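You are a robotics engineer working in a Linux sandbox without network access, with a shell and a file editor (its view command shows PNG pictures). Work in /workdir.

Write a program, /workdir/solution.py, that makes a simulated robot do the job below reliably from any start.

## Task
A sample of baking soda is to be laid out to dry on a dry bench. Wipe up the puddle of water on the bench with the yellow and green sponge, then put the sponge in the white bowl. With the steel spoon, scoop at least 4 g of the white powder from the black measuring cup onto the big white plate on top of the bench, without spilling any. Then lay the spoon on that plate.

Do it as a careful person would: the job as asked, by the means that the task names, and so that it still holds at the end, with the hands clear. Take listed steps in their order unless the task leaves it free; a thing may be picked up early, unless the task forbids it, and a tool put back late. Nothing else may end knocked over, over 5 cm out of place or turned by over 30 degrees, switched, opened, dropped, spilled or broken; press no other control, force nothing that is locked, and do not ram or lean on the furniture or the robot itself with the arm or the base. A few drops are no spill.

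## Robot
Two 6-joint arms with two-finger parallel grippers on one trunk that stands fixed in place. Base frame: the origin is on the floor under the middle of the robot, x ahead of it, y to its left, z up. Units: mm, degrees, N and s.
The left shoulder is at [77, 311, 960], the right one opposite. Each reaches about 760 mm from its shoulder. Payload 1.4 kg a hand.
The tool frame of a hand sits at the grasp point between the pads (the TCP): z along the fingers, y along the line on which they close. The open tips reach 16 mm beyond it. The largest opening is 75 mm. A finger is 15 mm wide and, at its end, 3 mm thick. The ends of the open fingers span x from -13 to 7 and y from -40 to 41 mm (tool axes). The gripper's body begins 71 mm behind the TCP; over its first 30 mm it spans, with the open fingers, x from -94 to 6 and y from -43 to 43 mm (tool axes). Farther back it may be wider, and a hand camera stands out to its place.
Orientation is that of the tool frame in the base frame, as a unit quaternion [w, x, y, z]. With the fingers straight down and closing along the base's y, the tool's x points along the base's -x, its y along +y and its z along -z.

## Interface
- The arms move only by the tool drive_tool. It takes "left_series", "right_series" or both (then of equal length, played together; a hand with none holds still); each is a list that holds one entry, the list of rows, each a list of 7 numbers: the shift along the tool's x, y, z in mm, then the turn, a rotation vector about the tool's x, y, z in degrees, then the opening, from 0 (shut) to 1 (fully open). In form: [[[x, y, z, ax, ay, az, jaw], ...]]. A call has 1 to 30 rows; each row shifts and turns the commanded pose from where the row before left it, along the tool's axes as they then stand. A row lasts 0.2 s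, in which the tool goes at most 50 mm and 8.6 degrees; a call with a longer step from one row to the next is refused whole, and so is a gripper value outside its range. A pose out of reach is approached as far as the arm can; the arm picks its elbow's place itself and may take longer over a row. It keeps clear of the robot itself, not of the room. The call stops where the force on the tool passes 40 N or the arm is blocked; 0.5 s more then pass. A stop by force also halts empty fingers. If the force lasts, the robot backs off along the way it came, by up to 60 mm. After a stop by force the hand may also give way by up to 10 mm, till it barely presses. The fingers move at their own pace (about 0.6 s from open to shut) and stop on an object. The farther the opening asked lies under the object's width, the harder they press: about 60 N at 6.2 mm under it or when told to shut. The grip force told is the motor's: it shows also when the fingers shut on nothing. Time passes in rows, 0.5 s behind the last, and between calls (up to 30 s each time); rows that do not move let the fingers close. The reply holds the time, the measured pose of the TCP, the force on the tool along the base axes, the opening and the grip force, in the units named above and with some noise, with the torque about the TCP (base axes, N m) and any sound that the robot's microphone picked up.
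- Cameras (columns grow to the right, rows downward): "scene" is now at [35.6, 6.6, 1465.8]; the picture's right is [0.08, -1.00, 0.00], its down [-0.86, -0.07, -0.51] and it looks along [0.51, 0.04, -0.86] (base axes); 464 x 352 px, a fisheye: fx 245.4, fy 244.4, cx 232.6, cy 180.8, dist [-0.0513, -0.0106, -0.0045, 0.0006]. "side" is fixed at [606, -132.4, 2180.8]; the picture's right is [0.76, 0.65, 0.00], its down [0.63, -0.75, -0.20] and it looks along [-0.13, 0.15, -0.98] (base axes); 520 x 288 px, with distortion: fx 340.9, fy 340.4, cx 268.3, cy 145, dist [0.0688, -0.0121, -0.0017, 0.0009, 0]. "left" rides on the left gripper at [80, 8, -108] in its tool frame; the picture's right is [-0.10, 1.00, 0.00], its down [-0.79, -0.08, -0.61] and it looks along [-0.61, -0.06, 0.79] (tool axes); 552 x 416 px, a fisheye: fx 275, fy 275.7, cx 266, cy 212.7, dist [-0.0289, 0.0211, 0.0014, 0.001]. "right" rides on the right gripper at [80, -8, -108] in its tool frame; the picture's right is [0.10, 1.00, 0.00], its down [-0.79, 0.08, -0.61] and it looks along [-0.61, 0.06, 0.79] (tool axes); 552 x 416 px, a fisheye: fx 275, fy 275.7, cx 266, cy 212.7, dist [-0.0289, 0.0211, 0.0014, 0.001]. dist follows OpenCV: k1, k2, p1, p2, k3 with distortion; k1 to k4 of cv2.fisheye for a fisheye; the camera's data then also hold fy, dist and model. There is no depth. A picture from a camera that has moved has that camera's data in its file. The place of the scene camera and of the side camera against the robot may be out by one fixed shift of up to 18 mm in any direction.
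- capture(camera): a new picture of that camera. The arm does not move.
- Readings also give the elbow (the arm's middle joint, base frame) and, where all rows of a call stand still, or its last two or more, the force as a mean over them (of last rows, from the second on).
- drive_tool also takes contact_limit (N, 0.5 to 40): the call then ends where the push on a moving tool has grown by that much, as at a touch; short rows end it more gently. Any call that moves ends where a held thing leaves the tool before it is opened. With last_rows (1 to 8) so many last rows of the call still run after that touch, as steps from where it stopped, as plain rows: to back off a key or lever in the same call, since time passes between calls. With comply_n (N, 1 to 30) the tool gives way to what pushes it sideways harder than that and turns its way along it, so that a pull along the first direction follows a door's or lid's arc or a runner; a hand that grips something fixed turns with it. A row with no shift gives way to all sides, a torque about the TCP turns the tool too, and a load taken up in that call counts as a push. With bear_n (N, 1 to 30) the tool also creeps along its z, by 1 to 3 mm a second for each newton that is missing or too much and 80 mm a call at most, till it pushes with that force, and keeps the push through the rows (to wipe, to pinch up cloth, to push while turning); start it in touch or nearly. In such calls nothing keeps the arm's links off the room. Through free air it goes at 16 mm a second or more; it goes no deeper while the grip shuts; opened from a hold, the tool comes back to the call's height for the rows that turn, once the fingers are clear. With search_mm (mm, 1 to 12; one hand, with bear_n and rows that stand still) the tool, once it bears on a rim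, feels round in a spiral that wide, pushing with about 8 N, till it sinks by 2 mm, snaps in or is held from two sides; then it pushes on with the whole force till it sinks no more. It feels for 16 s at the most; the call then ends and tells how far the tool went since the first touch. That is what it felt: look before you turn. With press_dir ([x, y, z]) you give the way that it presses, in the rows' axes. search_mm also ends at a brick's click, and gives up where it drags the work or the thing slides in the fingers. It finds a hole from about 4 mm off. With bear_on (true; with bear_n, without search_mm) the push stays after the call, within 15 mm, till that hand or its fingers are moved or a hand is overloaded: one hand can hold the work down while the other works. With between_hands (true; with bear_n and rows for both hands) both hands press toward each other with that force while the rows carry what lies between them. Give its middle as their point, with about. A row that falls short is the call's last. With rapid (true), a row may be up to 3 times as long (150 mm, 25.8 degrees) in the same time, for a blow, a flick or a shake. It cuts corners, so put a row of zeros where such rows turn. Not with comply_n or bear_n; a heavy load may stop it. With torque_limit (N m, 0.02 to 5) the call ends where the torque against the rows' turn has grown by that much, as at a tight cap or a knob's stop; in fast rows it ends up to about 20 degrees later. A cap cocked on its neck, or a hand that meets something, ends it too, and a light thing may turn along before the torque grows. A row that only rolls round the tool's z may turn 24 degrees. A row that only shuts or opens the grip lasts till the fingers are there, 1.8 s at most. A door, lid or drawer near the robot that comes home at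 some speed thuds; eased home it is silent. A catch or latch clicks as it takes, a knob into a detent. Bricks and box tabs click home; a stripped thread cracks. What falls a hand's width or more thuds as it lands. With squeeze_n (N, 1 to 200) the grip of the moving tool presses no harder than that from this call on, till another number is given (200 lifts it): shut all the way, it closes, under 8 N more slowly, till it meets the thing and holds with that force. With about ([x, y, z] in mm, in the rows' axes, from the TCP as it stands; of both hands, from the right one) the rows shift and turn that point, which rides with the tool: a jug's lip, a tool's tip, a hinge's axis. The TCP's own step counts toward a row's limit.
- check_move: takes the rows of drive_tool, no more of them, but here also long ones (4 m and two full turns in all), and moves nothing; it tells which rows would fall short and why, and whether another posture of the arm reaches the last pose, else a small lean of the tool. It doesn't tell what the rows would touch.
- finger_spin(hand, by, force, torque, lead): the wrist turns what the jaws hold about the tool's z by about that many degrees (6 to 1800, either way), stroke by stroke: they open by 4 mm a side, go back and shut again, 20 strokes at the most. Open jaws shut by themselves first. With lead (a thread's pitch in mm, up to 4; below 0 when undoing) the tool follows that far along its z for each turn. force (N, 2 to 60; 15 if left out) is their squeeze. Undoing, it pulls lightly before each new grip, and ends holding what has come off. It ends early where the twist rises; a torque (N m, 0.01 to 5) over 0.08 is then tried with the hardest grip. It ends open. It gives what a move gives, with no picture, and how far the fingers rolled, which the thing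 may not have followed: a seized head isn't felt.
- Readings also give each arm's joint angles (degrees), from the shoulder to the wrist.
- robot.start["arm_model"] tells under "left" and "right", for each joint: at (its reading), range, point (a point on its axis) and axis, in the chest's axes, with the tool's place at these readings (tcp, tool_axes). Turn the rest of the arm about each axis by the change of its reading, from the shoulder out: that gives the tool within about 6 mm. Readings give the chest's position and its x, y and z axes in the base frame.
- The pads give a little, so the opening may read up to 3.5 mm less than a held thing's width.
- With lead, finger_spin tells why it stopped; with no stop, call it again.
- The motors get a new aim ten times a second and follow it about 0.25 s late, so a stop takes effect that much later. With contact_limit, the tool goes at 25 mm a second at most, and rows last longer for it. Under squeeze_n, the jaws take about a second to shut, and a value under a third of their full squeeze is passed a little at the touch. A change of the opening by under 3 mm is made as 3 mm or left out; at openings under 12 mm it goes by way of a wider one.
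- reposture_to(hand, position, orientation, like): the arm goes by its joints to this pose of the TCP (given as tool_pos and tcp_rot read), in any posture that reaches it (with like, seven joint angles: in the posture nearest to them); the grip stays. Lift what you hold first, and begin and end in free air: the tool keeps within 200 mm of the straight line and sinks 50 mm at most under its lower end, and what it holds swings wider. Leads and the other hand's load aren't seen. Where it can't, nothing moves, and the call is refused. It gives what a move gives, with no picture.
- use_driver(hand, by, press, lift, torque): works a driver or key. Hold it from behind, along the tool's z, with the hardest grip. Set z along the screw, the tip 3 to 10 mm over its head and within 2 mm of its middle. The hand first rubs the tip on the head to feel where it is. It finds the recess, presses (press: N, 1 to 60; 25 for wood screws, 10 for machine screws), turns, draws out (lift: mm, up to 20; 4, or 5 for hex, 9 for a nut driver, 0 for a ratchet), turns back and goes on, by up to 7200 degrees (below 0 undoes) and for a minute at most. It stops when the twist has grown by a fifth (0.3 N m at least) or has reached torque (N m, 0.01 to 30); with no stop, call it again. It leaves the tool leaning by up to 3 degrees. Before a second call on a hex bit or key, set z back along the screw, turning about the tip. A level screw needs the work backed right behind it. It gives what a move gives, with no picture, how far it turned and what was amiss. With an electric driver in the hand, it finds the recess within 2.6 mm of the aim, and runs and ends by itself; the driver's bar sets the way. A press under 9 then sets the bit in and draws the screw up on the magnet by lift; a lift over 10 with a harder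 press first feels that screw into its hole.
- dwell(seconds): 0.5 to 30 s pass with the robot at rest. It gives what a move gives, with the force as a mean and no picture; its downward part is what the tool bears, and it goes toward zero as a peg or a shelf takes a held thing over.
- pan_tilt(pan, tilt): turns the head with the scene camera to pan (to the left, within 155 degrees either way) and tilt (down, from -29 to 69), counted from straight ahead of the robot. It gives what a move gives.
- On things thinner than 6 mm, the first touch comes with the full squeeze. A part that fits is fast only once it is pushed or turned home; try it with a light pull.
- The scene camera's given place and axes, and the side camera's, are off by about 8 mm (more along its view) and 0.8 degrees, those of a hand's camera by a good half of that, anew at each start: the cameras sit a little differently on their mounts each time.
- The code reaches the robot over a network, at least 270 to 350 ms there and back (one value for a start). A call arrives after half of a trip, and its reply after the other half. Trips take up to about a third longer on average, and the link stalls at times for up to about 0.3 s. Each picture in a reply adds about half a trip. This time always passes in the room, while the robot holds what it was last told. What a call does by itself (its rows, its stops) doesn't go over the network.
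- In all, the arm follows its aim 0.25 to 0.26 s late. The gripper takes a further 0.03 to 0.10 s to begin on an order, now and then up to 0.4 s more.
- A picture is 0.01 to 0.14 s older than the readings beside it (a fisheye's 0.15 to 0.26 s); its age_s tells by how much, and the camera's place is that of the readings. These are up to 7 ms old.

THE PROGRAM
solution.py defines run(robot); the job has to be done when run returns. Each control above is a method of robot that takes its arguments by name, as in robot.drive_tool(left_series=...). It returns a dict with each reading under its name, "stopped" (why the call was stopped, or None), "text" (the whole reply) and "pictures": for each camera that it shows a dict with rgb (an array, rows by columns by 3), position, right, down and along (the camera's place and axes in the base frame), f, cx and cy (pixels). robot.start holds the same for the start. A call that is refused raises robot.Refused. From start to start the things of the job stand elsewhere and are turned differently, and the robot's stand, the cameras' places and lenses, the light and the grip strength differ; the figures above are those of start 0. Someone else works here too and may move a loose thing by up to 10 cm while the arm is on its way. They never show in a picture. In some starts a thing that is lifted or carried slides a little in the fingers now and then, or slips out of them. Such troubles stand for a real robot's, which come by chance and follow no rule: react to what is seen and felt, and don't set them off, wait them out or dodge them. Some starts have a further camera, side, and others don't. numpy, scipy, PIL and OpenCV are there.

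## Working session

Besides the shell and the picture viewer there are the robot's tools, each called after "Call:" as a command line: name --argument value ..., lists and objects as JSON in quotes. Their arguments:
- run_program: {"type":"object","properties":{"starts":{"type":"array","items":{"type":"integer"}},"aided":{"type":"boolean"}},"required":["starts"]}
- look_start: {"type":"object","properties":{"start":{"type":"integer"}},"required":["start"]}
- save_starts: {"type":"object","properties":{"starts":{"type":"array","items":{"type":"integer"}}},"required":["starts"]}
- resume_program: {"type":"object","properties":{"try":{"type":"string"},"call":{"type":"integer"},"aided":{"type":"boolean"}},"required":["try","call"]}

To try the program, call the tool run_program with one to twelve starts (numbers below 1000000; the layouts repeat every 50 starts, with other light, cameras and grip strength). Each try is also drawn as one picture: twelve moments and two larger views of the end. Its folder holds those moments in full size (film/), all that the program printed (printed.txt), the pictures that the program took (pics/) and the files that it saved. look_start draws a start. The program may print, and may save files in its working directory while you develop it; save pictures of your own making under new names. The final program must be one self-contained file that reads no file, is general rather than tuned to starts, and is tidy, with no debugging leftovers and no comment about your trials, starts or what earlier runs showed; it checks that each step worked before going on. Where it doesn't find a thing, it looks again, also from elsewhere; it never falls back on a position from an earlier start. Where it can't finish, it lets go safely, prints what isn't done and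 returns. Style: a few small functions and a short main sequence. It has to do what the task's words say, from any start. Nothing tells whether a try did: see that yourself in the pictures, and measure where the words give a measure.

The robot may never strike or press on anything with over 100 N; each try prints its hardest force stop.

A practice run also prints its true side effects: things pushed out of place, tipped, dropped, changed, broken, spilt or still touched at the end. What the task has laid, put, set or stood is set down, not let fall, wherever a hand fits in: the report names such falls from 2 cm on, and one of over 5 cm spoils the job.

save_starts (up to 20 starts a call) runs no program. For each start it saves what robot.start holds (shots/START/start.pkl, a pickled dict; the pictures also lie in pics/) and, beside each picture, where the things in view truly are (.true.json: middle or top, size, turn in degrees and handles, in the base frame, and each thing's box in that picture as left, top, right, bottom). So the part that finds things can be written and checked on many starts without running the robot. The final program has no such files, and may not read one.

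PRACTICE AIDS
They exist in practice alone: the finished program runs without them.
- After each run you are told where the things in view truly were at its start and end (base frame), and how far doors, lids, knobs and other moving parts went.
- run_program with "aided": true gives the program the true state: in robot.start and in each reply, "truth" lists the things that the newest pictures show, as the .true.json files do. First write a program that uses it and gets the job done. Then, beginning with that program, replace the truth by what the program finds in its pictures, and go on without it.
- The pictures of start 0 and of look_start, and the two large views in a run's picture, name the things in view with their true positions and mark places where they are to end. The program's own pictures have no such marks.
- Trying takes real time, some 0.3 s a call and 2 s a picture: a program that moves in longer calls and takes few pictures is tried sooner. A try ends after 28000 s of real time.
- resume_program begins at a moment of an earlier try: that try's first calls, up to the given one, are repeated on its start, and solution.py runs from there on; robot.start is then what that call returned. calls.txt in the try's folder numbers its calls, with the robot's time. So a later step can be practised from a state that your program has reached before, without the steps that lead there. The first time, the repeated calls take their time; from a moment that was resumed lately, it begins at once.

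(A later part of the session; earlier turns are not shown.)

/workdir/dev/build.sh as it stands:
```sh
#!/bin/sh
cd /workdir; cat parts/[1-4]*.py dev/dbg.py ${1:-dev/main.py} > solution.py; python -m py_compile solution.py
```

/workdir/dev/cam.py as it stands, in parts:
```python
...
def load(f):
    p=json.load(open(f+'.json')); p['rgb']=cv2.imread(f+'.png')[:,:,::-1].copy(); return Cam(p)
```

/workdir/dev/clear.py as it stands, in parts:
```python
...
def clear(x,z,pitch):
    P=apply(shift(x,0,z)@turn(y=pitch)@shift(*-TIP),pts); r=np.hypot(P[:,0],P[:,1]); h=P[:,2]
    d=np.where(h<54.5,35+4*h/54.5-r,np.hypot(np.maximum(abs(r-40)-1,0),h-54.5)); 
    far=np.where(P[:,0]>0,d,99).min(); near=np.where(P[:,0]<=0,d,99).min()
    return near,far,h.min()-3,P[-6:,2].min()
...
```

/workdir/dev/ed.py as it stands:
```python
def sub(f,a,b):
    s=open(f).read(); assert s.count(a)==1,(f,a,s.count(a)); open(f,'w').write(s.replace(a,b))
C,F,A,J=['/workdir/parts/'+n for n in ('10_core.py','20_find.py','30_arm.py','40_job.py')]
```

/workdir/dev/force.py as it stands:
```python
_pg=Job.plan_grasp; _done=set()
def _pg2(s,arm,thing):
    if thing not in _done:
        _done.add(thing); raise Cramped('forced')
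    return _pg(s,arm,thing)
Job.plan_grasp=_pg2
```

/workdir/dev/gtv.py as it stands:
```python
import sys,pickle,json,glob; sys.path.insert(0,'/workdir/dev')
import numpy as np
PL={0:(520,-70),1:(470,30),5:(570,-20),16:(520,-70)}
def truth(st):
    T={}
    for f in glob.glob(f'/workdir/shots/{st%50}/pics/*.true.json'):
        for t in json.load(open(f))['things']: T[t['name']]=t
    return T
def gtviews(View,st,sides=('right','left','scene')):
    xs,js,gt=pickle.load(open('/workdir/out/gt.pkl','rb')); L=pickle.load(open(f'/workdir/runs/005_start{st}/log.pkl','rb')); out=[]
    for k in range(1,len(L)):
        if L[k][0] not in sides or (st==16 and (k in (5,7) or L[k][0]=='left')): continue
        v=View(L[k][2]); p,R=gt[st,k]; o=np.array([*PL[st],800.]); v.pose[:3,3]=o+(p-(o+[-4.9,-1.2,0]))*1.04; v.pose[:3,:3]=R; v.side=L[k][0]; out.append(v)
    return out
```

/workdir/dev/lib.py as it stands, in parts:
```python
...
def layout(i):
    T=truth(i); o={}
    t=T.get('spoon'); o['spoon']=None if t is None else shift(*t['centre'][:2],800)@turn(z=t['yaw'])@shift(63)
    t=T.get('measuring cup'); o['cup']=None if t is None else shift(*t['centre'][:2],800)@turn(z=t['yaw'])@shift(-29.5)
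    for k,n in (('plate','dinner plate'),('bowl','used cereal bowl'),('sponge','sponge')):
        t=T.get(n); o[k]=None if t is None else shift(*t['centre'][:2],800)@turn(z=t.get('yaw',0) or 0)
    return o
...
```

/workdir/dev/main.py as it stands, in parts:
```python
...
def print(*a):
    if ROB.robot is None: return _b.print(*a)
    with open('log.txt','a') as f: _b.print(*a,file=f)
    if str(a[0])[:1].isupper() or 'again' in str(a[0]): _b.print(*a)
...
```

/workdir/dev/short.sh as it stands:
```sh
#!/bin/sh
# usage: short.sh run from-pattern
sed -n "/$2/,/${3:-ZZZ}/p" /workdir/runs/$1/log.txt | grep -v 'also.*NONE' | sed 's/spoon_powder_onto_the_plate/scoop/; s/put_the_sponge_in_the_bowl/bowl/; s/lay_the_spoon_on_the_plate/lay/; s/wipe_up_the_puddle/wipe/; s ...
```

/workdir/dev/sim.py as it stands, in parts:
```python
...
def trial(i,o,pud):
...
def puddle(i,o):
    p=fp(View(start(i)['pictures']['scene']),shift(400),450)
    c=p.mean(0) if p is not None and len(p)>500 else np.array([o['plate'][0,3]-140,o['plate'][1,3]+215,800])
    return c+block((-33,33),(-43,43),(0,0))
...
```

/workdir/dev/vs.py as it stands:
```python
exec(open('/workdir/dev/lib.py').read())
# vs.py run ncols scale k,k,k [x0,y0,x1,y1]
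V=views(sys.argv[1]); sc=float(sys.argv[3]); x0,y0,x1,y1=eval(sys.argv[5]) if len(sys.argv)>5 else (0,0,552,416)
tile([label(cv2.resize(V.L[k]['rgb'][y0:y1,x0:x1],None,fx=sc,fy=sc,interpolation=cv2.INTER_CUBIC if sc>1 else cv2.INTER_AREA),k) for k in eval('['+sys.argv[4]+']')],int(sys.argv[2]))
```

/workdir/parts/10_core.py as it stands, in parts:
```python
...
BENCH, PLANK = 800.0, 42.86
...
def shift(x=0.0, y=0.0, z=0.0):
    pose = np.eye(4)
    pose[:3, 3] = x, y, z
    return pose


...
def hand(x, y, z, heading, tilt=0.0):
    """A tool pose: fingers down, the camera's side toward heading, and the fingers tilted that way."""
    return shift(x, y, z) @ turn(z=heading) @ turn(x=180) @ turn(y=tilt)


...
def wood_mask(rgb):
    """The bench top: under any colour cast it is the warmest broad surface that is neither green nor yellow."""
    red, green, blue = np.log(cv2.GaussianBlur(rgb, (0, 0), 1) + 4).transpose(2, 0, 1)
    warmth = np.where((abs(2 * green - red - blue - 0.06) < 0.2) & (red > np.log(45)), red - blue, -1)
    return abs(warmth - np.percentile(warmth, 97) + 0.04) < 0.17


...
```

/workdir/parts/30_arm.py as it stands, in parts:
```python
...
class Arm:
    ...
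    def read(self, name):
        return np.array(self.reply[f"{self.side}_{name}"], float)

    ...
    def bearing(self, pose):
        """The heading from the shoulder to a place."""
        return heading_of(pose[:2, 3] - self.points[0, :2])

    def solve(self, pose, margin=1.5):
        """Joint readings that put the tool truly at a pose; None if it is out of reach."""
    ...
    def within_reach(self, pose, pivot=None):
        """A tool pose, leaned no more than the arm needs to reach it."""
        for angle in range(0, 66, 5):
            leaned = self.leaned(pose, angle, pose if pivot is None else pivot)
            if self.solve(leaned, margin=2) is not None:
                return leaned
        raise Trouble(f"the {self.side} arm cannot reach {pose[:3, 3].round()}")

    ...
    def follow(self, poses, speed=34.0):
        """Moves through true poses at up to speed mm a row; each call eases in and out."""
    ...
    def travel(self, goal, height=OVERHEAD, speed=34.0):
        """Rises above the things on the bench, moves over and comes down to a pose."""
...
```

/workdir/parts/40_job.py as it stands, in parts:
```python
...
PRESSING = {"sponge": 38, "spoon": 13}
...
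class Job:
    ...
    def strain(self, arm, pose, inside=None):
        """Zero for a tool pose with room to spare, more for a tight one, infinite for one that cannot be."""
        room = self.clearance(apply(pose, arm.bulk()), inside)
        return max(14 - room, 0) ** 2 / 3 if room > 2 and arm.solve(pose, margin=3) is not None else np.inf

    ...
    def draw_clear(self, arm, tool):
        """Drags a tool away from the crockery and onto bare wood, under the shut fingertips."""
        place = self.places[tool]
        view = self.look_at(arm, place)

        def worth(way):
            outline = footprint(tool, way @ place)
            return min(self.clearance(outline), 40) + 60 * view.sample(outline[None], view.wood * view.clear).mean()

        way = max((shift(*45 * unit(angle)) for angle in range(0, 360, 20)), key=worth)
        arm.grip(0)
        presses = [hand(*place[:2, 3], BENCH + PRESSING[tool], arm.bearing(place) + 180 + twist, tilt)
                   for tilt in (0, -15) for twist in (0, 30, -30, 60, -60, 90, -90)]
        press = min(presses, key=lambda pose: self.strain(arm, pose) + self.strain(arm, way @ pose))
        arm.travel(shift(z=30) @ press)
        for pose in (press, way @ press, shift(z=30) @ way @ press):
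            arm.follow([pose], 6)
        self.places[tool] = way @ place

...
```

Call:
run_program --starts '[2,35,9]'

```text
start 2: the program ran to its end; ended at 383 s after 154 calls; force stops 0; side effects: none; picture: runs/037_start2/film.png
truly, at the start (base frame, mm): sponge middle [453.0, 173.0, 816.0]; used cereal bowl middle [620.0, 180.0, 834.0], turned -90.0 degrees; spoon middle [270.0, -126.0, 809.0], turned 84.0 degrees; measuring cup middle [475.0, -252.0, 828.0], turned -101.0 degrees; dinner plate middle [470.0, -20.0, 812.0], turned -90.0 degrees; left bench drawer middle [441.0, 182.0, 674.0], slid to 0.0 (shut 0.0, open 420.0)
truly, at the end (base frame, mm): sponge middle [623.0, 178.0, 841.0]; used cereal bowl middle [620.0, 180.0, 834.0], turned -90.0 degrees; spoon middle [441.0, -71.0, 823.0], turned 108.0 degrees; measuring cup middle [475.0, -252.0, 828.0], turned -101.0 degrees; dinner plate middle [470.0, -20.0, 812.0], turned -90.0 degrees; used mug middle [350.0, -668.0, 847.0], turned -90.0 degrees; right bench drawer middle [440.0, -463.0, 674.0], slid to 0.0 (shut 0.0, open 420.0); cutlery basket middle [396.0, 796.0, 833.0], turned 0.0 degrees
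truly, parts that move: left bench drawer slides from 0 (shut) to 420 (open) mm: 0 at the start, 0 to 0 on the way, 0 at the end; right bench drawer slides from 0 (shut) to 420 (open) mm: 0 at the start, 0 to 0 on the way, 0 at the end; spray bottle trigger turns from 0 (shut) to 20 (open) degrees: -0 at the start, -0 to -0 on the way, -0 at the end; kitchen scale tare button slides from 0 (shut) to 2 (open) mm: -0 at the start, -0 to -0 on the way, -0 at the end
Trying again, as forced.
Trying again, as forced.
About 9 g of powder are on the plate.
The job is done.

start 35: the program ran to its end; ended at 56 s after 30 calls; force stops 0; side effects: sponge was laid on the spill, not wiped over it; picture: runs/037_start35/film.png
truly, at the start (base frame, mm): sponge middle [567.0, 415.0, 816.0]; used cereal bowl middle [686.0, 261.0, 834.0], turned 7.0 degrees; spoon middle [384.0, 35.0, 809.0], turned -93.0 degrees; measuring cup middle [549.0, -222.0, 828.0], turned -12.0 degrees; dinner plate middle [570.0, 30.0, 812.0], turned -90.0 degrees
truly, at the end (base frame, mm): sponge middle [567.0, 415.0, 816.0]; used cereal bowl middle [686.0, 261.0, 834.0], turned 7.0 degrees; spoon middle [384.0, 35.0, 809.0], turned -93.0 degrees; measuring cup middle [549.0, -222.0, 828.0], turned -12.0 degrees; dinner plate middle [570.0, 30.0, 812.0], turned -90.0 degrees; used mug middle [450.0, -618.0, 847.0], turned -90.0 degrees; right bench drawer middle [540.0, -413.0, 674.0], slid to 0.0 (shut 0.0, open 420.0)
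truly, parts that move: right bench drawer slides from 0 (shut) to 420 (open) mm: 0 at the start, 0 to 0 on the way, 0 at the end; left bench drawer slides from 0 (shut) to 420 (open) mm: 0 at the start, 0 to 0 on the way, 0 at the end; spray bottle trigger turns from 0 (shut) to 20 (open) degrees: -0 at the start, -0 to -0 on the way, -0 at the end
Stopping, as the left arm cannot reach [555. 412. 868.].
Not done: wipe up the puddle
Not done: put the sponge in the bowl
Not done: spoon powder onto the plate
Not done: lay the spoon on the plate

start 9: the program ran to its end; ended at 406 s after 156 calls; force stops 0; side effects: none; picture: runs/037_start9/film.png
truly, at the start (base frame, mm): sponge middle [546.0, 172.0, 816.0]; used cereal bowl middle [720.0, 130.0, 834.0], turned -90.0 degrees; spoon middle [372.0, -78.0, 809.0], turned -100.0 degrees; measuring cup middle [490.0, -305.0, 828.0], turned -87.0 degrees; dinner plate middle [570.0, -70.0, 812.0], turned -90.0 degrees; cutlery basket middle [496.0, 746.0, 833.0], turned 0.0 degrees
truly, at the end (base frame, mm): sponge middle [729.0, 127.0, 843.0]; used cereal bowl middle [720.0, 130.0, 834.0], turned -90.0 degrees; spoon middle [536.0, -112.0, 823.0], turned 104.0 degrees; measuring cup middle [490.0, -304.0, 828.0], turned -86.0 degrees; dinner plate middle [570.0, -70.0, 812.0], turned -90.0 degrees; used mug middle [450.0, -718.0, 847.0], turned -90.0 degrees; right bench drawer middle [540.0, -513.0, 674.0], slid to 0.0 (shut 0.0, open 420.0)
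truly, parts that move: right bench drawer slides from 0 (shut) to 420 (open) mm: 0 at the start, 0 to 0 on the way, 0 at the end; left bench drawer slides from 0 (shut) to 420 (open) mm: 0 at the start, 0 to 0 on the way, 0 at the end; spray bottle trigger turns from 0 (shut) to 20 (open) degrees: -0 at the start, -0 to -0 on the way, -0 at the end; kitchen scale tare button slides from 0 (shut) to 2 (open) mm: -0 at the start, -0 to -0 on the way, -0 at the end
Trying again, as forced.
Trying again, as forced.
About 12 g of powder are on the plate.
The job is done.
```

```bash
cd /workdir; for s in 2 9; do grep -h "draw_clear\|find sponge\|find spoon\|inhand" runs/037_start$s/log.txt | sed 's/  */ /g' | cut -c1-120; echo; done
```

```text
 find sponge view 5 [456.3 172.9 800. 163.1] 0.92 1.0 OK
[23] 45s pick_up/draw_clear/look_at l [447. 178. 950.] miss [1. 2. 0.] F [-6. 2. -1.] gap 75.1 
[28] 52s pick_up/draw_clear l [456. 174. 868.] miss [-0. 2. -0.] F [-1. -1. 0.] gap 0.0 
[30] 57s pick_up/draw_clear l [457. 174. 844.] miss [1. 1. 6.] F [-0. -0. 3.] gap 0.0 
[32] 66s pick_up/draw_clear l [444. 200. 843.] miss [ 10. -12. 5.] F [ 5. -3. 3.] gap 0.0 
[34] 70s pick_up/draw_clear l [430. 214. 862.] miss [-4. 2. -6.] F [ 1. 0. -2.] gap 0.0 
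 find sponge view 7 [433.1 205.8 800. 162.9] 0.92 1.0 OK
 find sponge view 8 [432.6 203. 800. 162.6] 0.88 0.98 OK
 find spoon view 15 [286. -64.4 800. 84.3] 0.73 0.96 OK
[89] 199s pick_up/draw_clear/look_at r [286. -66. 949.] miss [-0. -2. -1.] F [-1. -2. 1.] gap 29.7 
[94] 207s pick_up/draw_clear r [286. -64. 844.] miss [-0. -0. 1.] F [-1. -1. 1.] gap 0.0 
[96] 211s pick_up/draw_clear r [286. -63. 821.] miss [0. 1. 8.] F [1. 3. 7.] gap 0.0 
[98] 216s pick_up/draw_clear r [268. -32. 822.] miss [ 4. -7. 9.] F [-1. -5. 7.] gap 0.0 
[100] 220s pick_up/draw_clear r [264. -25. 839.] miss [ 0. 1. -4.] F [ 1. 1. -2.] gap 0.0 
 find spoon view 17 [266.7 -30.8 800. 86.2] 0.66 0.96 OK
 find spoon view 18 [269.9 -32.1 800. 85.5] 0.64 0.96 OK
 inhand view 19 1.0 [ 3.9 -1.6 -4.1 -3.8 -0.1 -1.3] along -84

 find sponge view 5 [540.8 176.6 800. 66.6] 0.91 1.0 OK
[23] 42s pick_up/draw_clear/look_at l [508. 186. 943.] miss [-0. 1. -3.] F [ 2. -0. -0.] gap 74.9 
[28] 53s pick_up/draw_clear l [542. 176. 873.] miss [ 1. -1. 5.] F [ 1. -0. 1.] gap 0.0 
[30] 59s pick_up/draw_clear l [542. 176. 843.] miss [ 2. -1. 5.] F [ 4. -1. 3.] gap 0.0 
[33] 72s pick_up/draw_clear l [513. 162. 844.] miss [15. 1. 6.] F [2. 1. 1.] gap 0.0 
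[35] 77s pick_up/draw_clear l [498. 163. 861.] miss [-1. 1. -7.] F [ 1. 1. -2.] gap 0.0 
 find sponge view 7 [504.1 162. 800. 65.9] 0.9 1.0 OK
 find sponge view 8 [507.8 162.5 800. 65.8] 0.85 0.99 OK
 find spoon view 15 [ 356.6 -142.6 800. -99.7] 0.75 0.97 OK
[91] 214s pick_up/draw_clear/look_at r [ 356. -144. 949.] miss [-1. -1. -1.] F [3. 2. 0.] gap 30.4 
[96] 223s pick_up/draw_clear r [ 356. -142. 842.] miss [-0. 0. -1.] F [ 0. -0. 2.] gap 0.0 
[98] 227s pick_up/draw_clear r [ 357. -142. 820.] miss [1. 0. 7.] F [2. 1. 6.] gap 0.0 
[100] 232s pick_up/draw_clear r [ 350. -110. 821.] miss [ 2. -11. 8.] F [-3. -5. 6.] gap 0.0 
[102] 236s pick_up/draw_clear r [350. -97. 836.] miss [ 1. 1. -7.] F [ 1. 0. -1.] gap 0.0 
 find spoon view 17 [ 350.2 -103.3 800. -99.6] 0.73 1.0 OK
 find spoon view 18 [ 347.4 -105. 800. -99.8] 0.56 0.96 OK
 inhand view 19 0.92 [-2.2 1.5 0.6 2.9 -0.4 1.1] along -79
```

```bash
cd /workdir; cat > dev/e.py <<'E'
exec(open('/workdir/dev/ed.py').read())
s=open(J).read()
a=s.index('        presses = [hand(*place[:2, 3], BENCH + PRESSING'); b=s.index('        self.places[tool] = way @ place')
s=s[:a]+'''        presses = [arm.within_reach(hand(*place[:2, 3], BENCH + PRESSING[tool], arm.bearing(place) + twist))
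                   for twist in (180, 150, 210, 120, 240, 90, 270)]
        press = min(presses, key=lambda pose: self.strain(arm, pose))
        arm.travel(arm.within_reach(shift(z=30) @ press))
        for step in (shift(), way, shift(z=30) @ way):
            arm.follow([arm.within_reach(step @ press)], 6)
'''+s[b:]
open(J,'w').write(s)
sub(A,"if self.solve(leaned, margin=2) is not None:","if self.solve(leaned, margin=2) is not None:")
E
python3 dev/e.py; cat > dev/t34.py <<'E'
exec(open('/workdir/dev/sim.py').read().split("if __name__")[0])
exec(open('/workdir/dev/force.py').read())
for i in eval(sys.argv[1]):
    _done.clear(); o=layout(i); r=trial(i,o,puddle(i,o)); print(i,r[0],[m for m in r[1] if 'forced' not in m][:1],{k:v for k,v in r[2].items() if v<6},flush=True)
E
(python3 dev/t34.py "[35,12,13,29,30,40,48]" > out/s1.txt &  python3 dev/t34.py "[2,4,15,31,45,23,41]" > out/s2.txt; wait); cat out/s1.txt out/s2.txt
```

```text
35 ok [] {'tiproll': -5}
12 ok [] {'tiproll': 5}
13 ok [] {'tiproll': 4}
29 ok [] {}
30 ok [] {}
40 ok [] {}
48 ok [] {}
2 ok [] {}
4 ok [] {}
15 ok [] {}
31 ok [] {}
45 ok [] {}
23 ok [] {}
41 ok [] {}
```

```bash
cd /workdir; dev/build.sh; cp -r parts dev/parts_038
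```

```text
(no output)
```

Call:
run_program --starts '[151,153,156,157,158,160,161,167,168,169,171,172]'

```text
start 151: the program ran to its end; ended at 321 s after 121 calls; force stops 0; side effects: none; picture: runs/038_start151/film.png
truly, at the start (base frame, mm): sponge middle [437.0, 258.0, 816.0]; used cereal bowl middle [620.0, 230.0, 834.0], turned -90.0 degrees; spoon middle [297.0, -143.0, 809.0], turned 93.0 degrees; measuring cup middle [429.0, -215.0, 828.0], turned -141.0 degrees; dinner plate middle [470.0, 30.0, 812.0], turned -90.0 degrees
truly, at the end (base frame, mm): sponge middle [627.0, 228.0, 842.0]; used cereal bowl middle [620.0, 230.0, 834.0], turned -90.0 degrees; spoon middle [457.0, -20.0, 823.0], turned 127.0 degrees; measuring cup middle [429.0, -215.0, 828.0], turned -141.0 degrees; dinner plate middle [470.0, 30.0, 812.0], turned -90.0 degrees; used mug middle [350.0, -618.0, 847.0], turned -90.0 degrees; right bench drawer middle [440.0, -413.0, 674.0], slid to 0.0 (shut 0.0, open 420.0); left bench drawer middle [441.0, 232.0, 674.0], slid to 0.0 (shut 0.0, open 420.0)
truly, parts that move: left bench drawer slides from 0 (shut) to 420 (open) mm: 0 at the start, 0 to 0 on the way, 0 at the end; right bench drawer slides from 0 (shut) to 420 (open) mm: 0 at the start, 0 to 0 on the way, 0 at the end; spray bottle trigger turns from 0 (shut) to 20 (open) degrees: -0 at the start, -0 to -0 on the way, -0 at the end; kitchen scale tare button slides from 0 (shut) to 2 (open) mm: -0 at the start, -0 to -0 on the way, -0 at the end
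About 11 g of powder are on the plate.
The job is done.

start 153: the program ran to its end; ended at 570 s after 215 calls; force stops 0; side effects: none; picture: runs/038_start153/film.png
truly, at the start (base frame, mm): sponge middle [489.0, 198.0, 816.0]; used cereal bowl middle [670.0, 180.0, 834.0], turned -90.0 degrees; spoon middle [309.0, -199.0, 809.0], turned 94.0 degrees; measuring cup middle [448.0, -260.0, 828.0], turned -167.0 degrees; dinner plate middle [520.0, -20.0, 812.0], turned -90.0 degrees; cutlery basket middle [446.0, 796.0, 833.0], turned 0.0 degrees
truly, at the end (base frame, mm): sponge middle [675.0, 177.0, 841.0]; used cereal bowl middle [670.0, 180.0, 834.0], turned -90.0 degrees; spoon middle [488.0, -69.0, 824.0], turned 96.0 degrees; measuring cup middle [448.0, -260.0, 828.0], turned -167.0 degrees; dinner plate middle [520.0, -20.0, 812.0], turned -90.0 degrees; used mug middle [400.0, -668.0, 847.0], turned -90.0 degrees; right bench drawer middle [490.0, -463.0, 674.0], slid to 0.0 (shut 0.0, open 420.0)
truly, parts that move: right bench drawer slides from 0 (shut) to 420 (open) mm: 0 at the start, 0 to 0 on the way, 0 at the end; left bench drawer slides from 0 (shut) to 420 (open) mm: 0 at the start, 0 to 0 on the way, 0 at the end; spray bottle trigger turns from 0 (shut) to 20 (open) degrees: -0 at the start, -0 to -0 on the way, -0 at the end; kitchen scale tare button slides from 0 (shut) to 2 (open) mm: -0 at the start, -0 to -0 on the way, -0 at the end
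Trying again, as the spoon slipped out of the fingers.
Trying again, as the spoon did not sit right in the fingers.
Trying again, as the spoon did not sit right in the fingers.
Trying again, as the spoon did not sit right in the fingers.
About 11 g of powder are on the plate.
The job is done.

start 156: the program ran to its end; ended at 313 s after 118 calls; force stops 0; side effects: none; picture: runs/038_start156/film.png
truly, at the start (base frame, mm): sponge middle [498.0, 353.0, 816.0]; used cereal bowl middle [676.0, 263.0, 834.0], turned -180.0 degrees; spoon middle [334.0, -87.0, 809.0], turned -103.0 degrees; measuring cup middle [506.0, -224.0, 828.0], turned -54.0 degrees; dinner plate middle [520.0, 30.0, 812.0], turned -90.0 degrees
truly, at the end (base frame, mm): sponge middle [683.0, 262.0, 842.0]; used cereal bowl middle [676.0, 263.0, 834.0], turned -180.0 degrees; spoon middle [494.0, -20.0, 823.0], turned 108.0 degrees; measuring cup middle [506.0, -224.0, 828.0], turned -54.0 degrees; dinner plate middle [520.0, 30.0, 812.0], turned -90.0 degrees; used mug middle [400.0, -618.0, 847.0], turned -90.0 degrees; right bench drawer middle [490.0, -413.0, 674.0], slid to 0.0 (shut 0.0, open 420.0)
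truly, parts that move: right bench drawer slides from 0 (shut) to 420 (open) mm: 0 at the start, 0 to 0 on the way, 0 at the end; left bench drawer slides from 0 (shut) to 420 (open) mm: 0 at the start, 0 to 0 on the way, 0 at the end; spray bottle trigger turns from 0 (shut) to 20 (open) degrees: -0 at the start, -0 to -0 on the way, -0 at the end; kitchen scale tare button slides from 0 (shut) to 2 (open) mm: -0 at the start, -0 to -0 on the way, -0 at the end
About 10 g of powder are on the plate.
The job is done.

start 157: the program ran to its end; ended at 305 s after 117 calls; force stops 0; side effects: none; picture: runs/038_start157/film.png
truly, at the start (base frame, mm): sponge middle [501.0, 216.0, 816.0]; used cereal bowl middle [674.0, 239.0, 834.0], turned -6.0 degrees; spoon middle [319.0, -167.0, 809.0], turned 102.0 degrees; measuring cup middle [485.0, -270.0, 828.0], turned -32.0 degrees; dinner plate middle [520.0, -20.0, 812.0], turned -90.0 degrees; cutlery basket middle [446.0, 796.0, 833.0], turned 0.0 degrees
truly, at the end (base frame, mm): sponge middle [679.0, 238.0, 841.0]; used cereal bowl middle [674.0, 239.0, 834.0], turned -6.0 degrees; spoon middle [493.0, -67.0, 823.0], turned 103.0 degrees; measuring cup middle [485.0, -270.0, 828.0], turned -32.0 degrees; dinner plate middle [520.0, -20.0, 812.0], turned -90.0 degrees; used mug middle [400.0, -668.0, 847.0], turned -90.0 degrees; right bench drawer middle [490.0, -463.0, 674.0], slid to 0.0 (shut 0.0, open 420.0)
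truly, parts that move: right bench drawer slides from 0 (shut) to 420 (open) mm: 0 at the start, 0 to 0 on the way, 0 at the end; left bench drawer slides from 0 (shut) to 420 (open) mm: 0 at the start, 0 to 0 on the way, 0 at the end; kitchen scale tare button slides from 0 (shut) to 2 (open) mm: -0 at the start, -0 to -0 on the way, -0 at the end
About 10 g of powder are on the plate.
The job is done.

start 158: the program ran to its end; ended at 304 s after 118 calls; force stops 0; side effects: none; picture: runs/038_start158/film.png
truly, at the start (base frame, mm): sponge middle [453.0, 206.0, 816.0]; used cereal bowl middle [620.0, 180.0, 834.0], turned -90.0 degrees; spoon middle [252.0, -177.0, 809.0], turned 93.0 degrees; measuring cup middle [468.0, -281.0, 828.0], turned -97.0 degrees; dinner plate middle [470.0, -20.0, 812.0], turned -90.0 degrees; cutlery basket middle [396.0, 796.0, 833.0], turned 0.0 degrees
truly, at the end (base frame, mm): sponge middle [623.0, 178.0, 841.0]; used cereal bowl middle [620.0, 180.0, 834.0], turned -90.0 degrees; spoon middle [452.0, -68.0, 823.0], turned 124.0 degrees; measuring cup middle [468.0, -281.0, 828.0], turned -97.0 degrees; dinner plate middle [470.0, -20.0, 812.0], turned -90.0 degrees; used mug middle [350.0, -668.0, 847.0], turned -90.0 degrees; right bench drawer middle [440.0, -463.0, 674.0], slid to 0.0 (shut 0.0, open 420.0); cutlery basket middle [396.0, 796.0, 833.0], turned 0.0 degrees; left bench drawer middle [441.0, 182.0, 674.0], slid to 0.0 (shut 0.0, open 420.0)
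truly, parts that move: left bench drawer slides from 0 (shut) to 420 (open) mm: 0 at the start, 0 to 0 on the way, 0 at the end; right bench drawer slides from 0 (shut) to 420 (open) mm: 0 at the start, 0 to 0 on the way, 0 at the end; spray bottle trigger turns from 0 (shut) to 20 (open) degrees: -0 at the start, -0 to -0 on the way, -0 at the end; kitchen scale tare button slides from 0 (shut) to 2 (open) mm: -0 at the start, -0 to -0 on the way, -0 at the end
About 12 g of powder are on the plate.
The job is done.

start 160: the program ran to its end; ended at 308 s after 117 calls; force stops 0; side effects: none; picture: runs/038_start160/film.png
truly, at the start (base frame, mm): sponge middle [502.0, 241.0, 816.0]; used cereal bowl middle [702.0, 290.0, 834.0], turned -84.0 degrees; spoon middle [313.0, -153.0, 809.0], turned 98.0 degrees; measuring cup middle [495.0, -278.0, 828.0], turned -83.0 degrees; dinner plate middle [520.0, -20.0, 812.0], turned -90.0 degrees; cutlery basket middle [446.0, 796.0, 833.0], turned 0.0 degrees
truly, at the end (base frame, mm): sponge middle [710.0, 288.0, 842.0]; used cereal bowl middle [702.0, 290.0, 834.0], turned -84.0 degrees; spoon middle [490.0, -69.0, 823.0], turned 97.0 degrees; measuring cup middle [495.0, -278.0, 828.0], turned -83.0 degrees; dinner plate middle [520.0, -20.0, 812.0], turned -90.0 degrees; used mug middle [400.0, -668.0, 847.0], turned -90.0 degrees; right bench drawer middle [490.0, -463.0, 674.0], slid to 0.0 (shut 0.0, open 420.0)
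truly, parts that move: right bench drawer slides from 0 (shut) to 420 (open) mm: 0 at the start, 0 to 0 on the way, 0 at the end; left bench drawer slides from 0 (shut) to 420 (open) mm: 0 at the start, 0 to 0 on the way, 0 at the end; spray bottle trigger turns from 0 (shut) to 20 (open) degrees: -0 at the start, -0 to -0 on the way, -0 at the end; kitchen scale tare button slides from 0 (shut) to 2 (open) mm: -0 at the start, -0 to -0 on the way, -0 at the end
About 10 g of powder are on the plate.
The job is done.

start 161: the program ran to its end; ended at 307 s after 117 calls; force stops 0; side effects: none; picture: runs/038_start161/film.png
truly, at the start (base frame, mm): sponge middle [567.0, 197.0, 816.0]; used cereal bowl middle [720.0, 180.0, 834.0], turned -90.0 degrees; spoon middle [382.0, -205.0, 809.0], turned 98.0 degrees; measuring cup middle [527.0, -249.0, 828.0], turned -4.0 degrees; dinner plate middle [570.0, -20.0, 812.0], turned -90.0 degrees; left bench drawer middle [540.0, 182.0, 674.0], slid to 0.0 (shut 0.0, open 420.0)
truly, at the end (base frame, mm): sponge middle [729.0, 177.0, 843.0]; used cereal bowl middle [720.0, 180.0, 834.0], turned -90.0 degrees; spoon middle [536.0, -67.0, 824.0], turned 84.0 degrees; measuring cup middle [527.0, -249.0, 828.0], turned -4.0 degrees; dinner plate middle [570.0, -20.0, 812.0], turned -90.0 degrees; used mug middle [450.0, -668.0, 847.0], turned -90.0 degrees; right bench drawer middle [540.0, -463.0, 674.0], slid to 0.0 (shut 0.0, open 420.0)
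truly, parts that move: left bench drawer slides from 0 (shut) to 420 (open) mm: 0 at the start, 0 to 0 on the way, 0 at the end; right bench drawer slides from 0 (shut) to 420 (open) mm: 0 at the start, 0 to 0 on the way, 0 at the end; spray bottle trigger turns from 0 (shut) to 20 (open) degrees: -0 at the start, -0 to -0 on the way, -0 at the end; kitchen scale tare button slides from 0 (shut) to 2 (open) mm: -0 at the start, -0 to -0 on the way, -0 at the end
About 12 g of powder are on the plate.
The job is done.

start 167: the program ran to its end; ended at 320 s after 119 calls; force stops 0; side effects: none; picture: runs/038_start167/film.png
truly, at the start (base frame, mm): sponge middle [463.0, 288.0, 816.0]; used cereal bowl middle [628.0, 228.0, 834.0], turned 91.0 degrees; spoon middle [280.0, -100.0, 809.0], turned -90.0 degrees; measuring cup middle [430.0, -261.0, 828.0], turned -110.0 degrees; dinner plate middle [470.0, -20.0, 812.0], turned -90.0 degrees; cutlery basket middle [396.0, 796.0, 833.0], turned 0.0 degrees; left bench drawer middle [441.0, 182.0, 674.0], slid to 0.0 (shut 0.0, open 420.0)
truly, at the end (base frame, mm): sponge middle [632.0, 226.0, 841.0]; used cereal bowl middle [628.0, 228.0, 834.0], turned 91.0 degrees; spoon middle [451.0, -67.0, 823.0], turned 122.0 degrees; measuring cup middle [430.0, -261.0, 828.0], turned -110.0 degrees; dinner plate middle [470.0, -20.0, 812.0], turned -90.0 degrees; used mug middle [350.0, -668.0, 847.0], turned -90.0 degrees; right bench drawer middle [440.0, -463.0, 674.0], slid to 0.0 (shut 0.0, open 420.0); cutlery basket middle [396.0, 796.0, 833.0], turned 0.0 degrees
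truly, parts that move: left bench drawer slides from 0 (shut) to 420 (open) mm: 0 at the start, 0 to 0 on the way, 0 at the end; right bench drawer slides from 0 (shut) to 420 (open) mm: 0 at the start, 0 to 0 on the way, 0 at the end; spray bottle trigger turns from 0 (shut) to 20 (open) degrees: -0 at the start, -0 to -0 on the way, -0 at the end; kitchen scale tare button slides from 0 (shut) to 2 (open) mm: -0 at the start, -0 to -0 on the way, -0 at the end
About 13 g of powder are on the plate.
The job is done.

start 168: the program ran to its end; ended at 345 s after 132 calls; force stops 0; side effects: none; picture: runs/038_start168/film.png
truly, at the start (base frame, mm): sponge middle [505.0, 310.0, 816.0]; used cereal bowl middle [670.0, 180.0, 834.0], turned -90.0 degrees; spoon middle [324.0, -89.0, 809.0], turned -72.0 degrees; measuring cup middle [497.0, -263.0, 828.0], turned -124.0 degrees; dinner plate middle [520.0, -20.0, 812.0], turned -90.0 degrees; left bench drawer middle [491.0, 182.0, 674.0], slid to 0.0 (shut 0.0, open 420.0)
truly, at the end (base frame, mm): sponge middle [759.0, 238.0, 844.0]; used cereal bowl middle [746.0, 239.0, 834.0], turned -90.0 degrees; spoon middle [508.0, -68.0, 823.0], turned 125.0 degrees; measuring cup middle [497.0, -263.0, 828.0], turned -124.0 degrees; dinner plate middle [520.0, -20.0, 812.0], turned -90.0 degrees; used mug middle [400.0, -668.0, 847.0], turned -90.0 degrees; right bench drawer middle [490.0, -463.0, 674.0], slid to 0.0 (shut 0.0, open 420.0)
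truly, parts that move: left bench drawer slides from 0 (shut) to 420 (open) mm: 0 at the start, 0 to 0 on the way, 0 at the end; right bench drawer slides from 0 (shut) to 420 (open) mm: 0 at the start, 0 to 0 on the way, 0 at the end; spray bottle trigger turns from 0 (shut) to 20 (open) degrees: -0 at the start, -0 to -0 on the way, -0 at the end; kitchen scale tare button slides from 0 (shut) to 2 (open) mm: -0 at the start, -0 to -0 on the way, -0 at the end
About 10 g of powder are on the plate.
The job is done.

start 169: the program ran to its end; ended at 219 s after 108 calls; force stops 0; side effects: sponge was laid on the spill, not wiped over it; picture: runs/038_start169/film.png
truly, at the start (base frame, mm): sponge middle [474.0, 129.0, 816.0]; used cereal bowl middle [620.0, 130.0, 834.0], turned -90.0 degrees; spoon middle [280.0, -150.0, 809.0], turned -90.0 degrees; measuring cup middle [318.0, -340.0, 828.0], turned -117.0 degrees; dinner plate middle [470.0, -70.0, 812.0], turned -90.0 degrees; cutlery basket middle [396.0, 746.0, 833.0], turned 0.0 degrees
truly, at the end (base frame, mm): sponge middle [627.0, 126.0, 842.0]; used cereal bowl middle [620.0, 130.0, 834.0], turned -90.0 degrees; spoon middle [280.0, -150.0, 809.0], turned -90.0 degrees; measuring cup middle [318.0, -340.0, 828.0], turned -117.0 degrees; dinner plate middle [470.0, -70.0, 812.0], turned -90.0 degrees; used mug middle [350.0, -718.0, 847.0], turned -90.0 degrees; right bench drawer middle [440.0, -513.0, 674.0], slid to 0.0 (shut 0.0, open 420.0); cutlery basket middle [396.0, 746.0, 833.0], turned 0.0 degrees
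truly, parts that move: right bench drawer slides from 0 (shut) to 420 (open) mm: 0 at the start, 0 to 0 on the way, 0 at the end; left bench drawer slides from 0 (shut) to 420 (open) mm: 0 at the start, 0 to 0 on the way, 0 at the end; spray bottle trigger turns from 0 (shut) to 20 (open) degrees: -0 at the start, -0 to -0 on the way, -0 at the end; detergent flap release slides from 0 (shut) to 3 (open) mm: -0 at the start, -0 to -0 on the way, -0 at the end; detergent flap turns from 0 (shut) to 160 (open) degrees: -0 at the start, -0 to -0 on the way, -0 at the end
Stopping, as the work with the sponge has not come out right.
Not done: wipe up the puddle
Not done: spoon powder onto the plate
Not done: lay the spoon on the plate

start 171: the program ran to its end; ended at 312 s after 120 calls; force stops 0; side effects: none; picture: runs/038_start171/film.png
truly, at the start (base frame, mm): sponge middle [446.0, 301.0, 816.0]; used cereal bowl middle [607.0, 236.0, 834.0], turned -83.0 degrees; spoon middle [270.0, -150.0, 809.0], turned 102.0 degrees; measuring cup middle [469.0, -282.0, 828.0], turned -88.0 degrees; dinner plate middle [470.0, -20.0, 812.0], turned -90.0 degrees; cutlery basket middle [396.0, 796.0, 833.0], turned 0.0 degrees; left bench drawer middle [440.0, 182.0, 674.0], slid to 0.0 (shut 0.0, open 420.0)
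truly, at the end (base frame, mm): sponge middle [610.0, 234.0, 841.0]; used cereal bowl middle [607.0, 236.0, 834.0], turned -83.0 degrees; spoon middle [451.0, -68.0, 823.0], turned 122.0 degrees; measuring cup middle [469.0, -282.0, 828.0], turned -88.0 degrees; dinner plate middle [470.0, -20.0, 812.0], turned -90.0 degrees; used mug middle [350.0, -668.0, 847.0], turned -90.0 degrees; right bench drawer middle [440.0, -463.0, 674.0], slid to 0.0 (shut 0.0, open 420.0)
truly, parts that move: left bench drawer slides from 0 (shut) to 420 (open) mm: 0 at the start, 0 to 0 on the way, 0 at the end; right bench drawer slides from 0 (shut) to 420 (open) mm: 0 at the start, 0 to 0 on the way, 0 at the end; kitchen scale tare button slides from 0 (shut) to 2 (open) mm: -0 at the start, -0 to -0 on the way, -0 at the end
About 10 g of powder are on the plate.
The job is done.

start 172: the program ran to its end; ended at 314 s after 118 calls; force stops 0; side effects: none; picture: runs/038_start172/film.png
truly, at the start (base frame, mm): sponge middle [491.0, 258.0, 816.0]; used cereal bowl middle [635.0, 277.0, 834.0], turned 90.0 degrees; spoon middle [321.0, -80.0, 809.0], turned -73.0 degrees; measuring cup middle [516.0, -292.0, 828.0], turned -86.0 degrees; dinner plate middle [520.0, -20.0, 812.0], turned -90.0 degrees; cutlery basket middle [446.0, 796.0, 833.0], turned 0.0 degrees
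truly, at the end (base frame, mm): sponge middle [640.0, 275.0, 841.0]; used cereal bowl middle [635.0, 277.0, 834.0], turned 90.0 degrees; spoon middle [495.0, -68.0, 823.0], turned 112.0 degrees; measuring cup middle [516.0, -292.0, 828.0], turned -85.0 degrees; dinner plate middle [520.0, -20.0, 812.0], turned -90.0 degrees; used mug middle [400.0, -668.0, 847.0], turned -90.0 degrees; right bench drawer middle [490.0, -463.0, 674.0], slid to 0.0 (shut 0.0, open 420.0)
truly, parts that move: right bench drawer slides from 0 (shut) to 420 (open) mm: 0 at the start, 0 to 0 on the way, 0 at the end; left bench drawer slides from 0 (shut) to 420 (open) mm: 0 at the start, 0 to 0 on the way, 0 at the end; spray bottle trigger turns from 0 (shut) to 20 (open) degrees: -0 at the start, -0 to -0 on the way, -0 at the end; kitchen scale tare button slides from 0 (shut) to 2 (open) mm: -0 at the start, -0 to -0 on the way, -0 at the end
About 13 g of powder are on the plate.
The job is done.
```

```bash
cd /workdir; dev/short.sh 038_start169 "find plate" | grep -v also | cut -c1-120 | head -50; python3 dev/vs.py 038_start169 3 0.8 4,5,7,8,9,11
```

```text
 find plate view 2 [469. -77.9 800. -0.1] 0.73 1.0 OK
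[13] 26s locate/look_at l [561. 136. 949.] miss [0. 4. 2.] F [-5. 1. -2.] gap 74.9 
 find bowl view 3 [619.1 128.4 800. -2.8] 0.62 0.93 OK
[16] 33s locate/look_at l [324. 136. 959.] miss [-3. -0. -1.] F [ 2. -2. 0.] gap 74.9 
[19] 38s locate/look_at l [256. 2. 960.] miss [-2. -0. -0.] F [-2. 5. -2.] gap 74.9 
[22] 45s locate/leads/survey/park l [ 251. 426. 1000.] miss [1. 1. 0.] F [3. 0. 2.] gap 74.9 
[24] 49s locate/leads/survey/park r [ 248. -426. 1000.] miss [-2. 0. 0.] F [2. 1. 1.] gap 74.9 
[28] 56s locate/look_at l [328. 136. 960.] miss [ 1. 1. -0.] F [-3. 2. -1.] gap 74.9 
[31] 62s locate/leads/survey/park l [ 249. 427. 1000.] miss [-1. 1. -0.] F [3. 1. 2.] gap 74.9 
[33] 65s locate/leads/survey/park r [ 249. -425. 1000.] miss [-1. 1. 0.] F [-0. -1. -0.] gap 74.9 
[37] 73s locate/look_at l [327. 132. 960.] miss [-0. -1. -0.] F [-3. 3. -2.] gap 74.9 
[40] 78s locate/look_at l [259. 8. 961.] miss [1. 1. 1.] F [-2. 4. -2.] gap 74.9 
[43] 84s locate/look_at l [341. 271. 960.] miss [ 1. 1. -0.] F [ 3. -1. 1.] gap 74.9 
[46] 90s locate/look_at l [496. 273. 959.] miss [0. 2. 1.] F [-7. 1. -3.] gap 74.9 
[49] 96s locate/look_at l [340. 91. 959.] miss [-0. 1. -1.] F [ 4. -2. 1.] gap 74.9 
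[52] 102s locate/look_at l [490. 106. 957.] miss [3. 1. 2.] F [-1. 0. 0.] gap 74.9 
[55] 108s locate/look_at l [339. 419. 959.] miss [-1. -0. -1.] F [4. 1. 1.] gap 74.9 
[58] 115s locate/look_at l [475. 249. 961.] miss [ 1. -1. 1.] F [-7. 1. -3.] gap 74.9 
[61] 121s locate/look_at l [497. 415. 960.] miss [0. 1. 2.] F [-6. -2. -2.] gap 74.9 
[64] 128s locate/look_at l [323. -42. 957.] miss [-2. -1. -1.] F [ 4. -4. 1.] gap 74.9 
[67] 134s locate/look_at l [476. -23. 951.] miss [2. 1. 4.] F [-2. 1. -0.] gap 74.9 
[70] 138s locate/look_at l [590. 1. 930.] miss [2. 1. 3.] F [-6. 3. -2.] gap 74.9 
[73] 144s pick_up/locate/look_at l [449. 125. 956.] miss [-1. 1. -1.] F [ 6. -3. 1.] gap 74.9 
 find sponge view 19 [467.6 127.8 800. 173.5] 0.89 1.0 OK
[77] 152s pick_up/approach l [466. 127. 873.] miss [-2. -0. -1.] F [ 4. -2. -1.] gap 74.9 
 look 20 left no seams
 find sponge view 20 [465.4 127.1 800. 173.6] 0.76 0.87 OK
[80] 157s pick_up l [465. 127. 828.] miss [-0. -0. 2.] F [-0. 1. 2.] gap 74.9 
[84] 167s pick_up l [466. 128. 872.] miss [ 0. 1. -2.] F [ 1. 0. -3.] gap 41.0 
[86] 174s wipe/look_at l [658. 184. 926.] miss [1. 2. 3.] F [-9. 0. -2.] gap 41.0 
 look 21 left no seams
[89] 179s bowl/approach l [618. 128. 924.] miss [-1. -0. 2.] F [-2. 1. -2.] gap 41.0 
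 find bowl view 22 [495.7 -1.8 800. 1.6] 0.56 0.83 OK
[92] 184s onge_in_the_bowl/approach/locate/look_at l [593. 326. 930.] miss [-0. 1. -4.] F [7. 0. 2.] gap 41.0 
 find bowl view 23 [625.2 123.6 800. -78.6] 0.36 0.67 OK
[95] 190s bowl/approach l [625. 122. 931.] miss [ 1. -2. 5.] F [-0. 0. 2.] gap 41.0 
[97] 194s bowl l [620. 124. 853.] miss [-4. -0. 1.] F [-8. 4. 0.] gap 41.0 
[101] 203s bowl/let_go l [621. 123. 919.] miss [ 1. -0. 1.] F [-8. 3. -2.] gap 69.8 
[103] 207s is_put_away/look_at l [573. 142. 933.] miss [ 1. 2. -5.] F [ 7. -3. 2.] gap 69.8 
 green view 24 0.67
Stopping, as the work with the sponge has not come out right.
Not done: wipe up the puddle
Not done: spoon powder onto the plate
Not done: lay the spoon on the plate
[106] 215s give_up/park l [ 249. 425. 1001.] miss [-1. -0. 1.] F [3. 1. 1.] gap 69.8 
[108] 219s give_up/park r [ 248. -425. 1000.] miss [-2. 1. 0.] F [-0. -0. -1.] gap 74.9 
```

View /workdir/out/a.png

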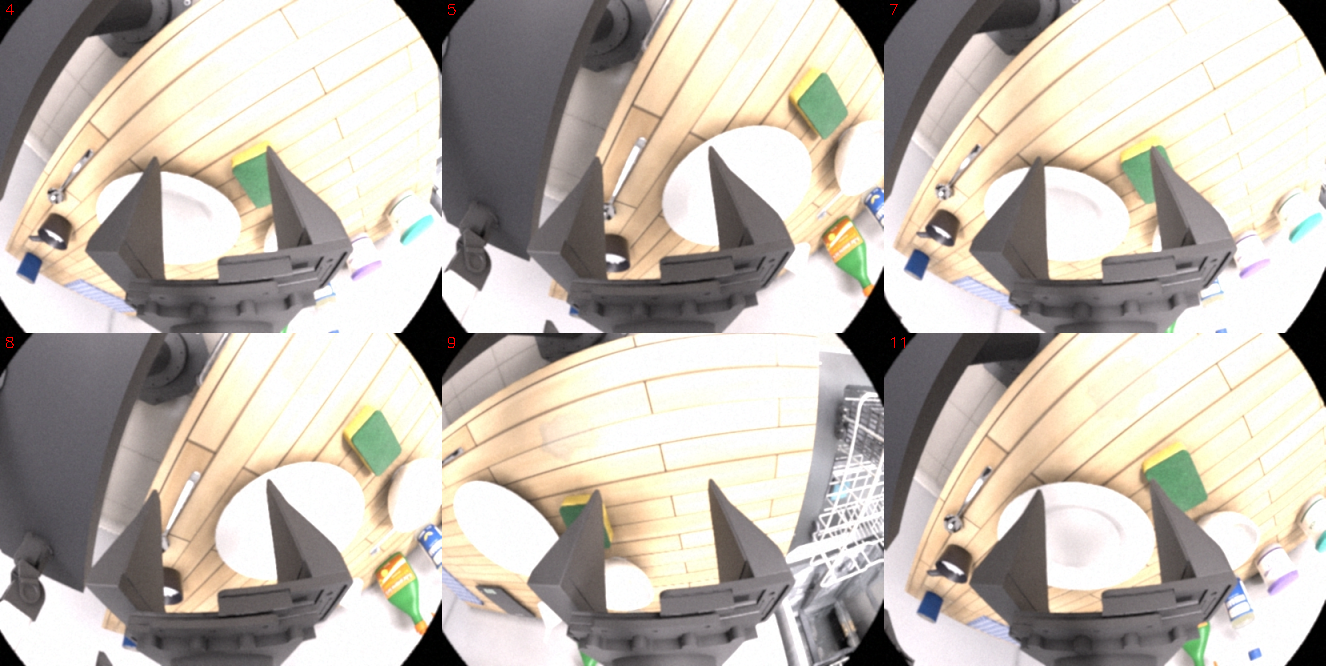

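```bash
cd /workdir; cat > dev/t35.py <<'E'
exec(open('/workdir/dev/lib.py').read())
rows=[]
for d in sorted(glob.glob('/workdir/runs/03[1-8]_*')):
    if not os.path.exists(d+'/log.pkl'): continue
    L=pickle.load(open(d+'/log.pkl','rb'))
    for side in ('left','right'):
        S=[l for l in L if l['side']==side]
        if len(S)<4: continue
        m=[];w=[];b=[]
        for l in S:
            rgb=l['rgb'].astype(np.float32); m.append(rgb[60:-60,80:-80].mean()); mask=wood_mask(rgb); w.append(np.median(rgb[mask],0)); 
        rows.append((np.median(m),os.path.basename(d),side,np.percentile(m,[0,100]).round(),np.median(w,0).round(),np.max(w,0).round()))
rows.sort(key=lambda r:-r[0])
for r in rows[:9]+rows[len(rows)//2:len(rows)//2+1]+rows[-5:]: print(round(r[0]),*r[1:])
print(len(rows),np.percentile([r[0] for r in rows],[5,25,50,75,90,95]))
E
python3 dev/t35.py; ls shots | wc -l; cat shots/0/pics/*left.json | head -c 900
```

```text
199 038_start169 left [166. 209.] [248. 213. 176.] [253. 232. 194.]
181 035_start42 right [125. 211.] [253. 231. 185.] [254. 246. 201.]
177 034_start42 right [127. 191.] [242. 215. 174.] [254. 237. 192.]
175 036_start42 right [127. 203.] [238. 213. 172.] [253. 234. 188.]
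168 033_start141 left [160. 187.] [234. 209. 177.] [246. 223. 188.]
153 038_start151 left [118. 156.] [206. 190. 164.] [223. 205. 180.]
148 032_start121 right [119. 184.] [200. 174. 133.] [213. 183. 139.]
147 038_start156 left [140. 155.] [208. 184. 154.] [230. 207. 176.]
145 031_start113 left [121. 161.] [189. 180. 159.] [223. 213. 191.]
123 032_start131 right [ 97. 152.] [162. 140. 111.] [179. 156. 124.]
103 034_start4 left [ 90. 108.] [138. 127. 111.] [147. 136. 120.]
102 038_start171 right [ 75. 128.] [136. 120.  98.] [146. 128. 106.]
102 038_start153 right [ 85. 133.] [145. 124.  99.] [156. 133. 107.]
98 034_start45 right [ 53. 117.] [125. 111.  89.] [143. 126. 103.]
96 035_start45 right [ 64. 121.] [126. 111.  90.] [136. 119.  96.]
112 [103.6 115.7 123.2 132.4 142.2 150.3]
50
{"position": [181.1, 472.6, 1102.0], "right": [0.0943, 0.9955, 0.0083], "down": [0.7865, -0.0797, 0.6125], "along": [0.6104, -0.0513, -0.7904], "f": 275.0, "cx": 266.0, "cy": 212.7, "fy": 275.7, "dist": [-0.0289, 0.0211, 0.0014, 0.001], "model": "fisheye", "age_s": 0.185}
```

```bash
cd /workdir; cat dev/reg.py; sed -n '/^class Views/,$p' dev/lib.py
```

```text
exec(open('/workdir/dev/lib.py').read())
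import re
_fit=fit_outline; _search=search; _L={}
def fit_outline(*a,**k):
    r=_fit(*a,**k); _L['fit']=r; return r
def search(*a,**k):
    r=_search(*a,**k); _L['search']=r; return r
S={}
for run in sorted(os.path.basename(r) for a in sys.argv[2:] for r in glob.glob('/workdir/runs/'+a+'*')):
    if not os.path.exists(f'/workdir/runs/{run}/log.txt') or run=='027_start112': continue
    V=views(run); log=open(f'/workdir/runs/{run}/log.txt').read()
    for t,k,x,y,sc,sh,ok in re.findall(r'find (\w+) view (\d+) \[\s*(\S+)\s+(\S+).*\] (\S+) (\S+) (\w+)',log):
        if t not in sys.argv[1]: continue
        r=find(V[int(k)],t,shift(float(x),float(y),800)); n=_L['search'][0],_L['fit'][1]
        d=None if r is None else round(np.hypot(r[0,3]-float(x),r[1,3]-float(y)),1)
        if r is not None: S.setdefault(t,[]).append((*n,d))
        if (r is not None)!=(ok=='OK') or (r is not None and (d>2.5 or n[0]<.35 or n[1]<.7)): print(run,t,k,'old',sc,sh,ok,'new',np.round(n[0],2),np.round(n[1],2),d)
np.set_printoptions(precision=2)
for t in S: print(t,len(S[t]),*np.percentile(S[t],[0,10,50,100],axis=0).T)
class Views:
    def __init__(s,L): s.L=L
    def __len__(s): return len(s.L)
    def __getitem__(s,k):
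        d=s.L[k]
        v=View(dict(rgb=d['rgb'],position=d['pose'][:3,3],right=d['pose'][:3,0],down=d['pose'][:3,1],along=d['pose'][:3,2],f=d['focus'][0],fy=d['focus'][1],cx=d['centre'][0],cy=d['centre'][1],dist=[0,0,0,0]))
        v.radii=d['radii']; v.tool=d['tool']; v.gap=d['gap']; v.side=d['side']; v.t=d['t']; v.seen=d['seen']
        if v.tool is not None: v.hide_fingers(v.tool,v.gap)
        v.held=d.get('held')
        if d.get('load') and d['hide']: v.hide(apply(v.tool@v.held,BULKS[d['load']]))
        return v
def draw(v,pts,sc=2,im=None,col=(255,0,0)):
    if im is None: im=cv2.resize(v.rgb.astype(np.uint8),None,fx=sc,fy=sc,interpolation=cv2.INTER_CUBIC)
    for p in v.pixels(pts).reshape(-1,2): cv2.circle(im,tuple(((p+.5)*sc-.5).round().astype(int).tolist()),1,col,-1)
    return im
```

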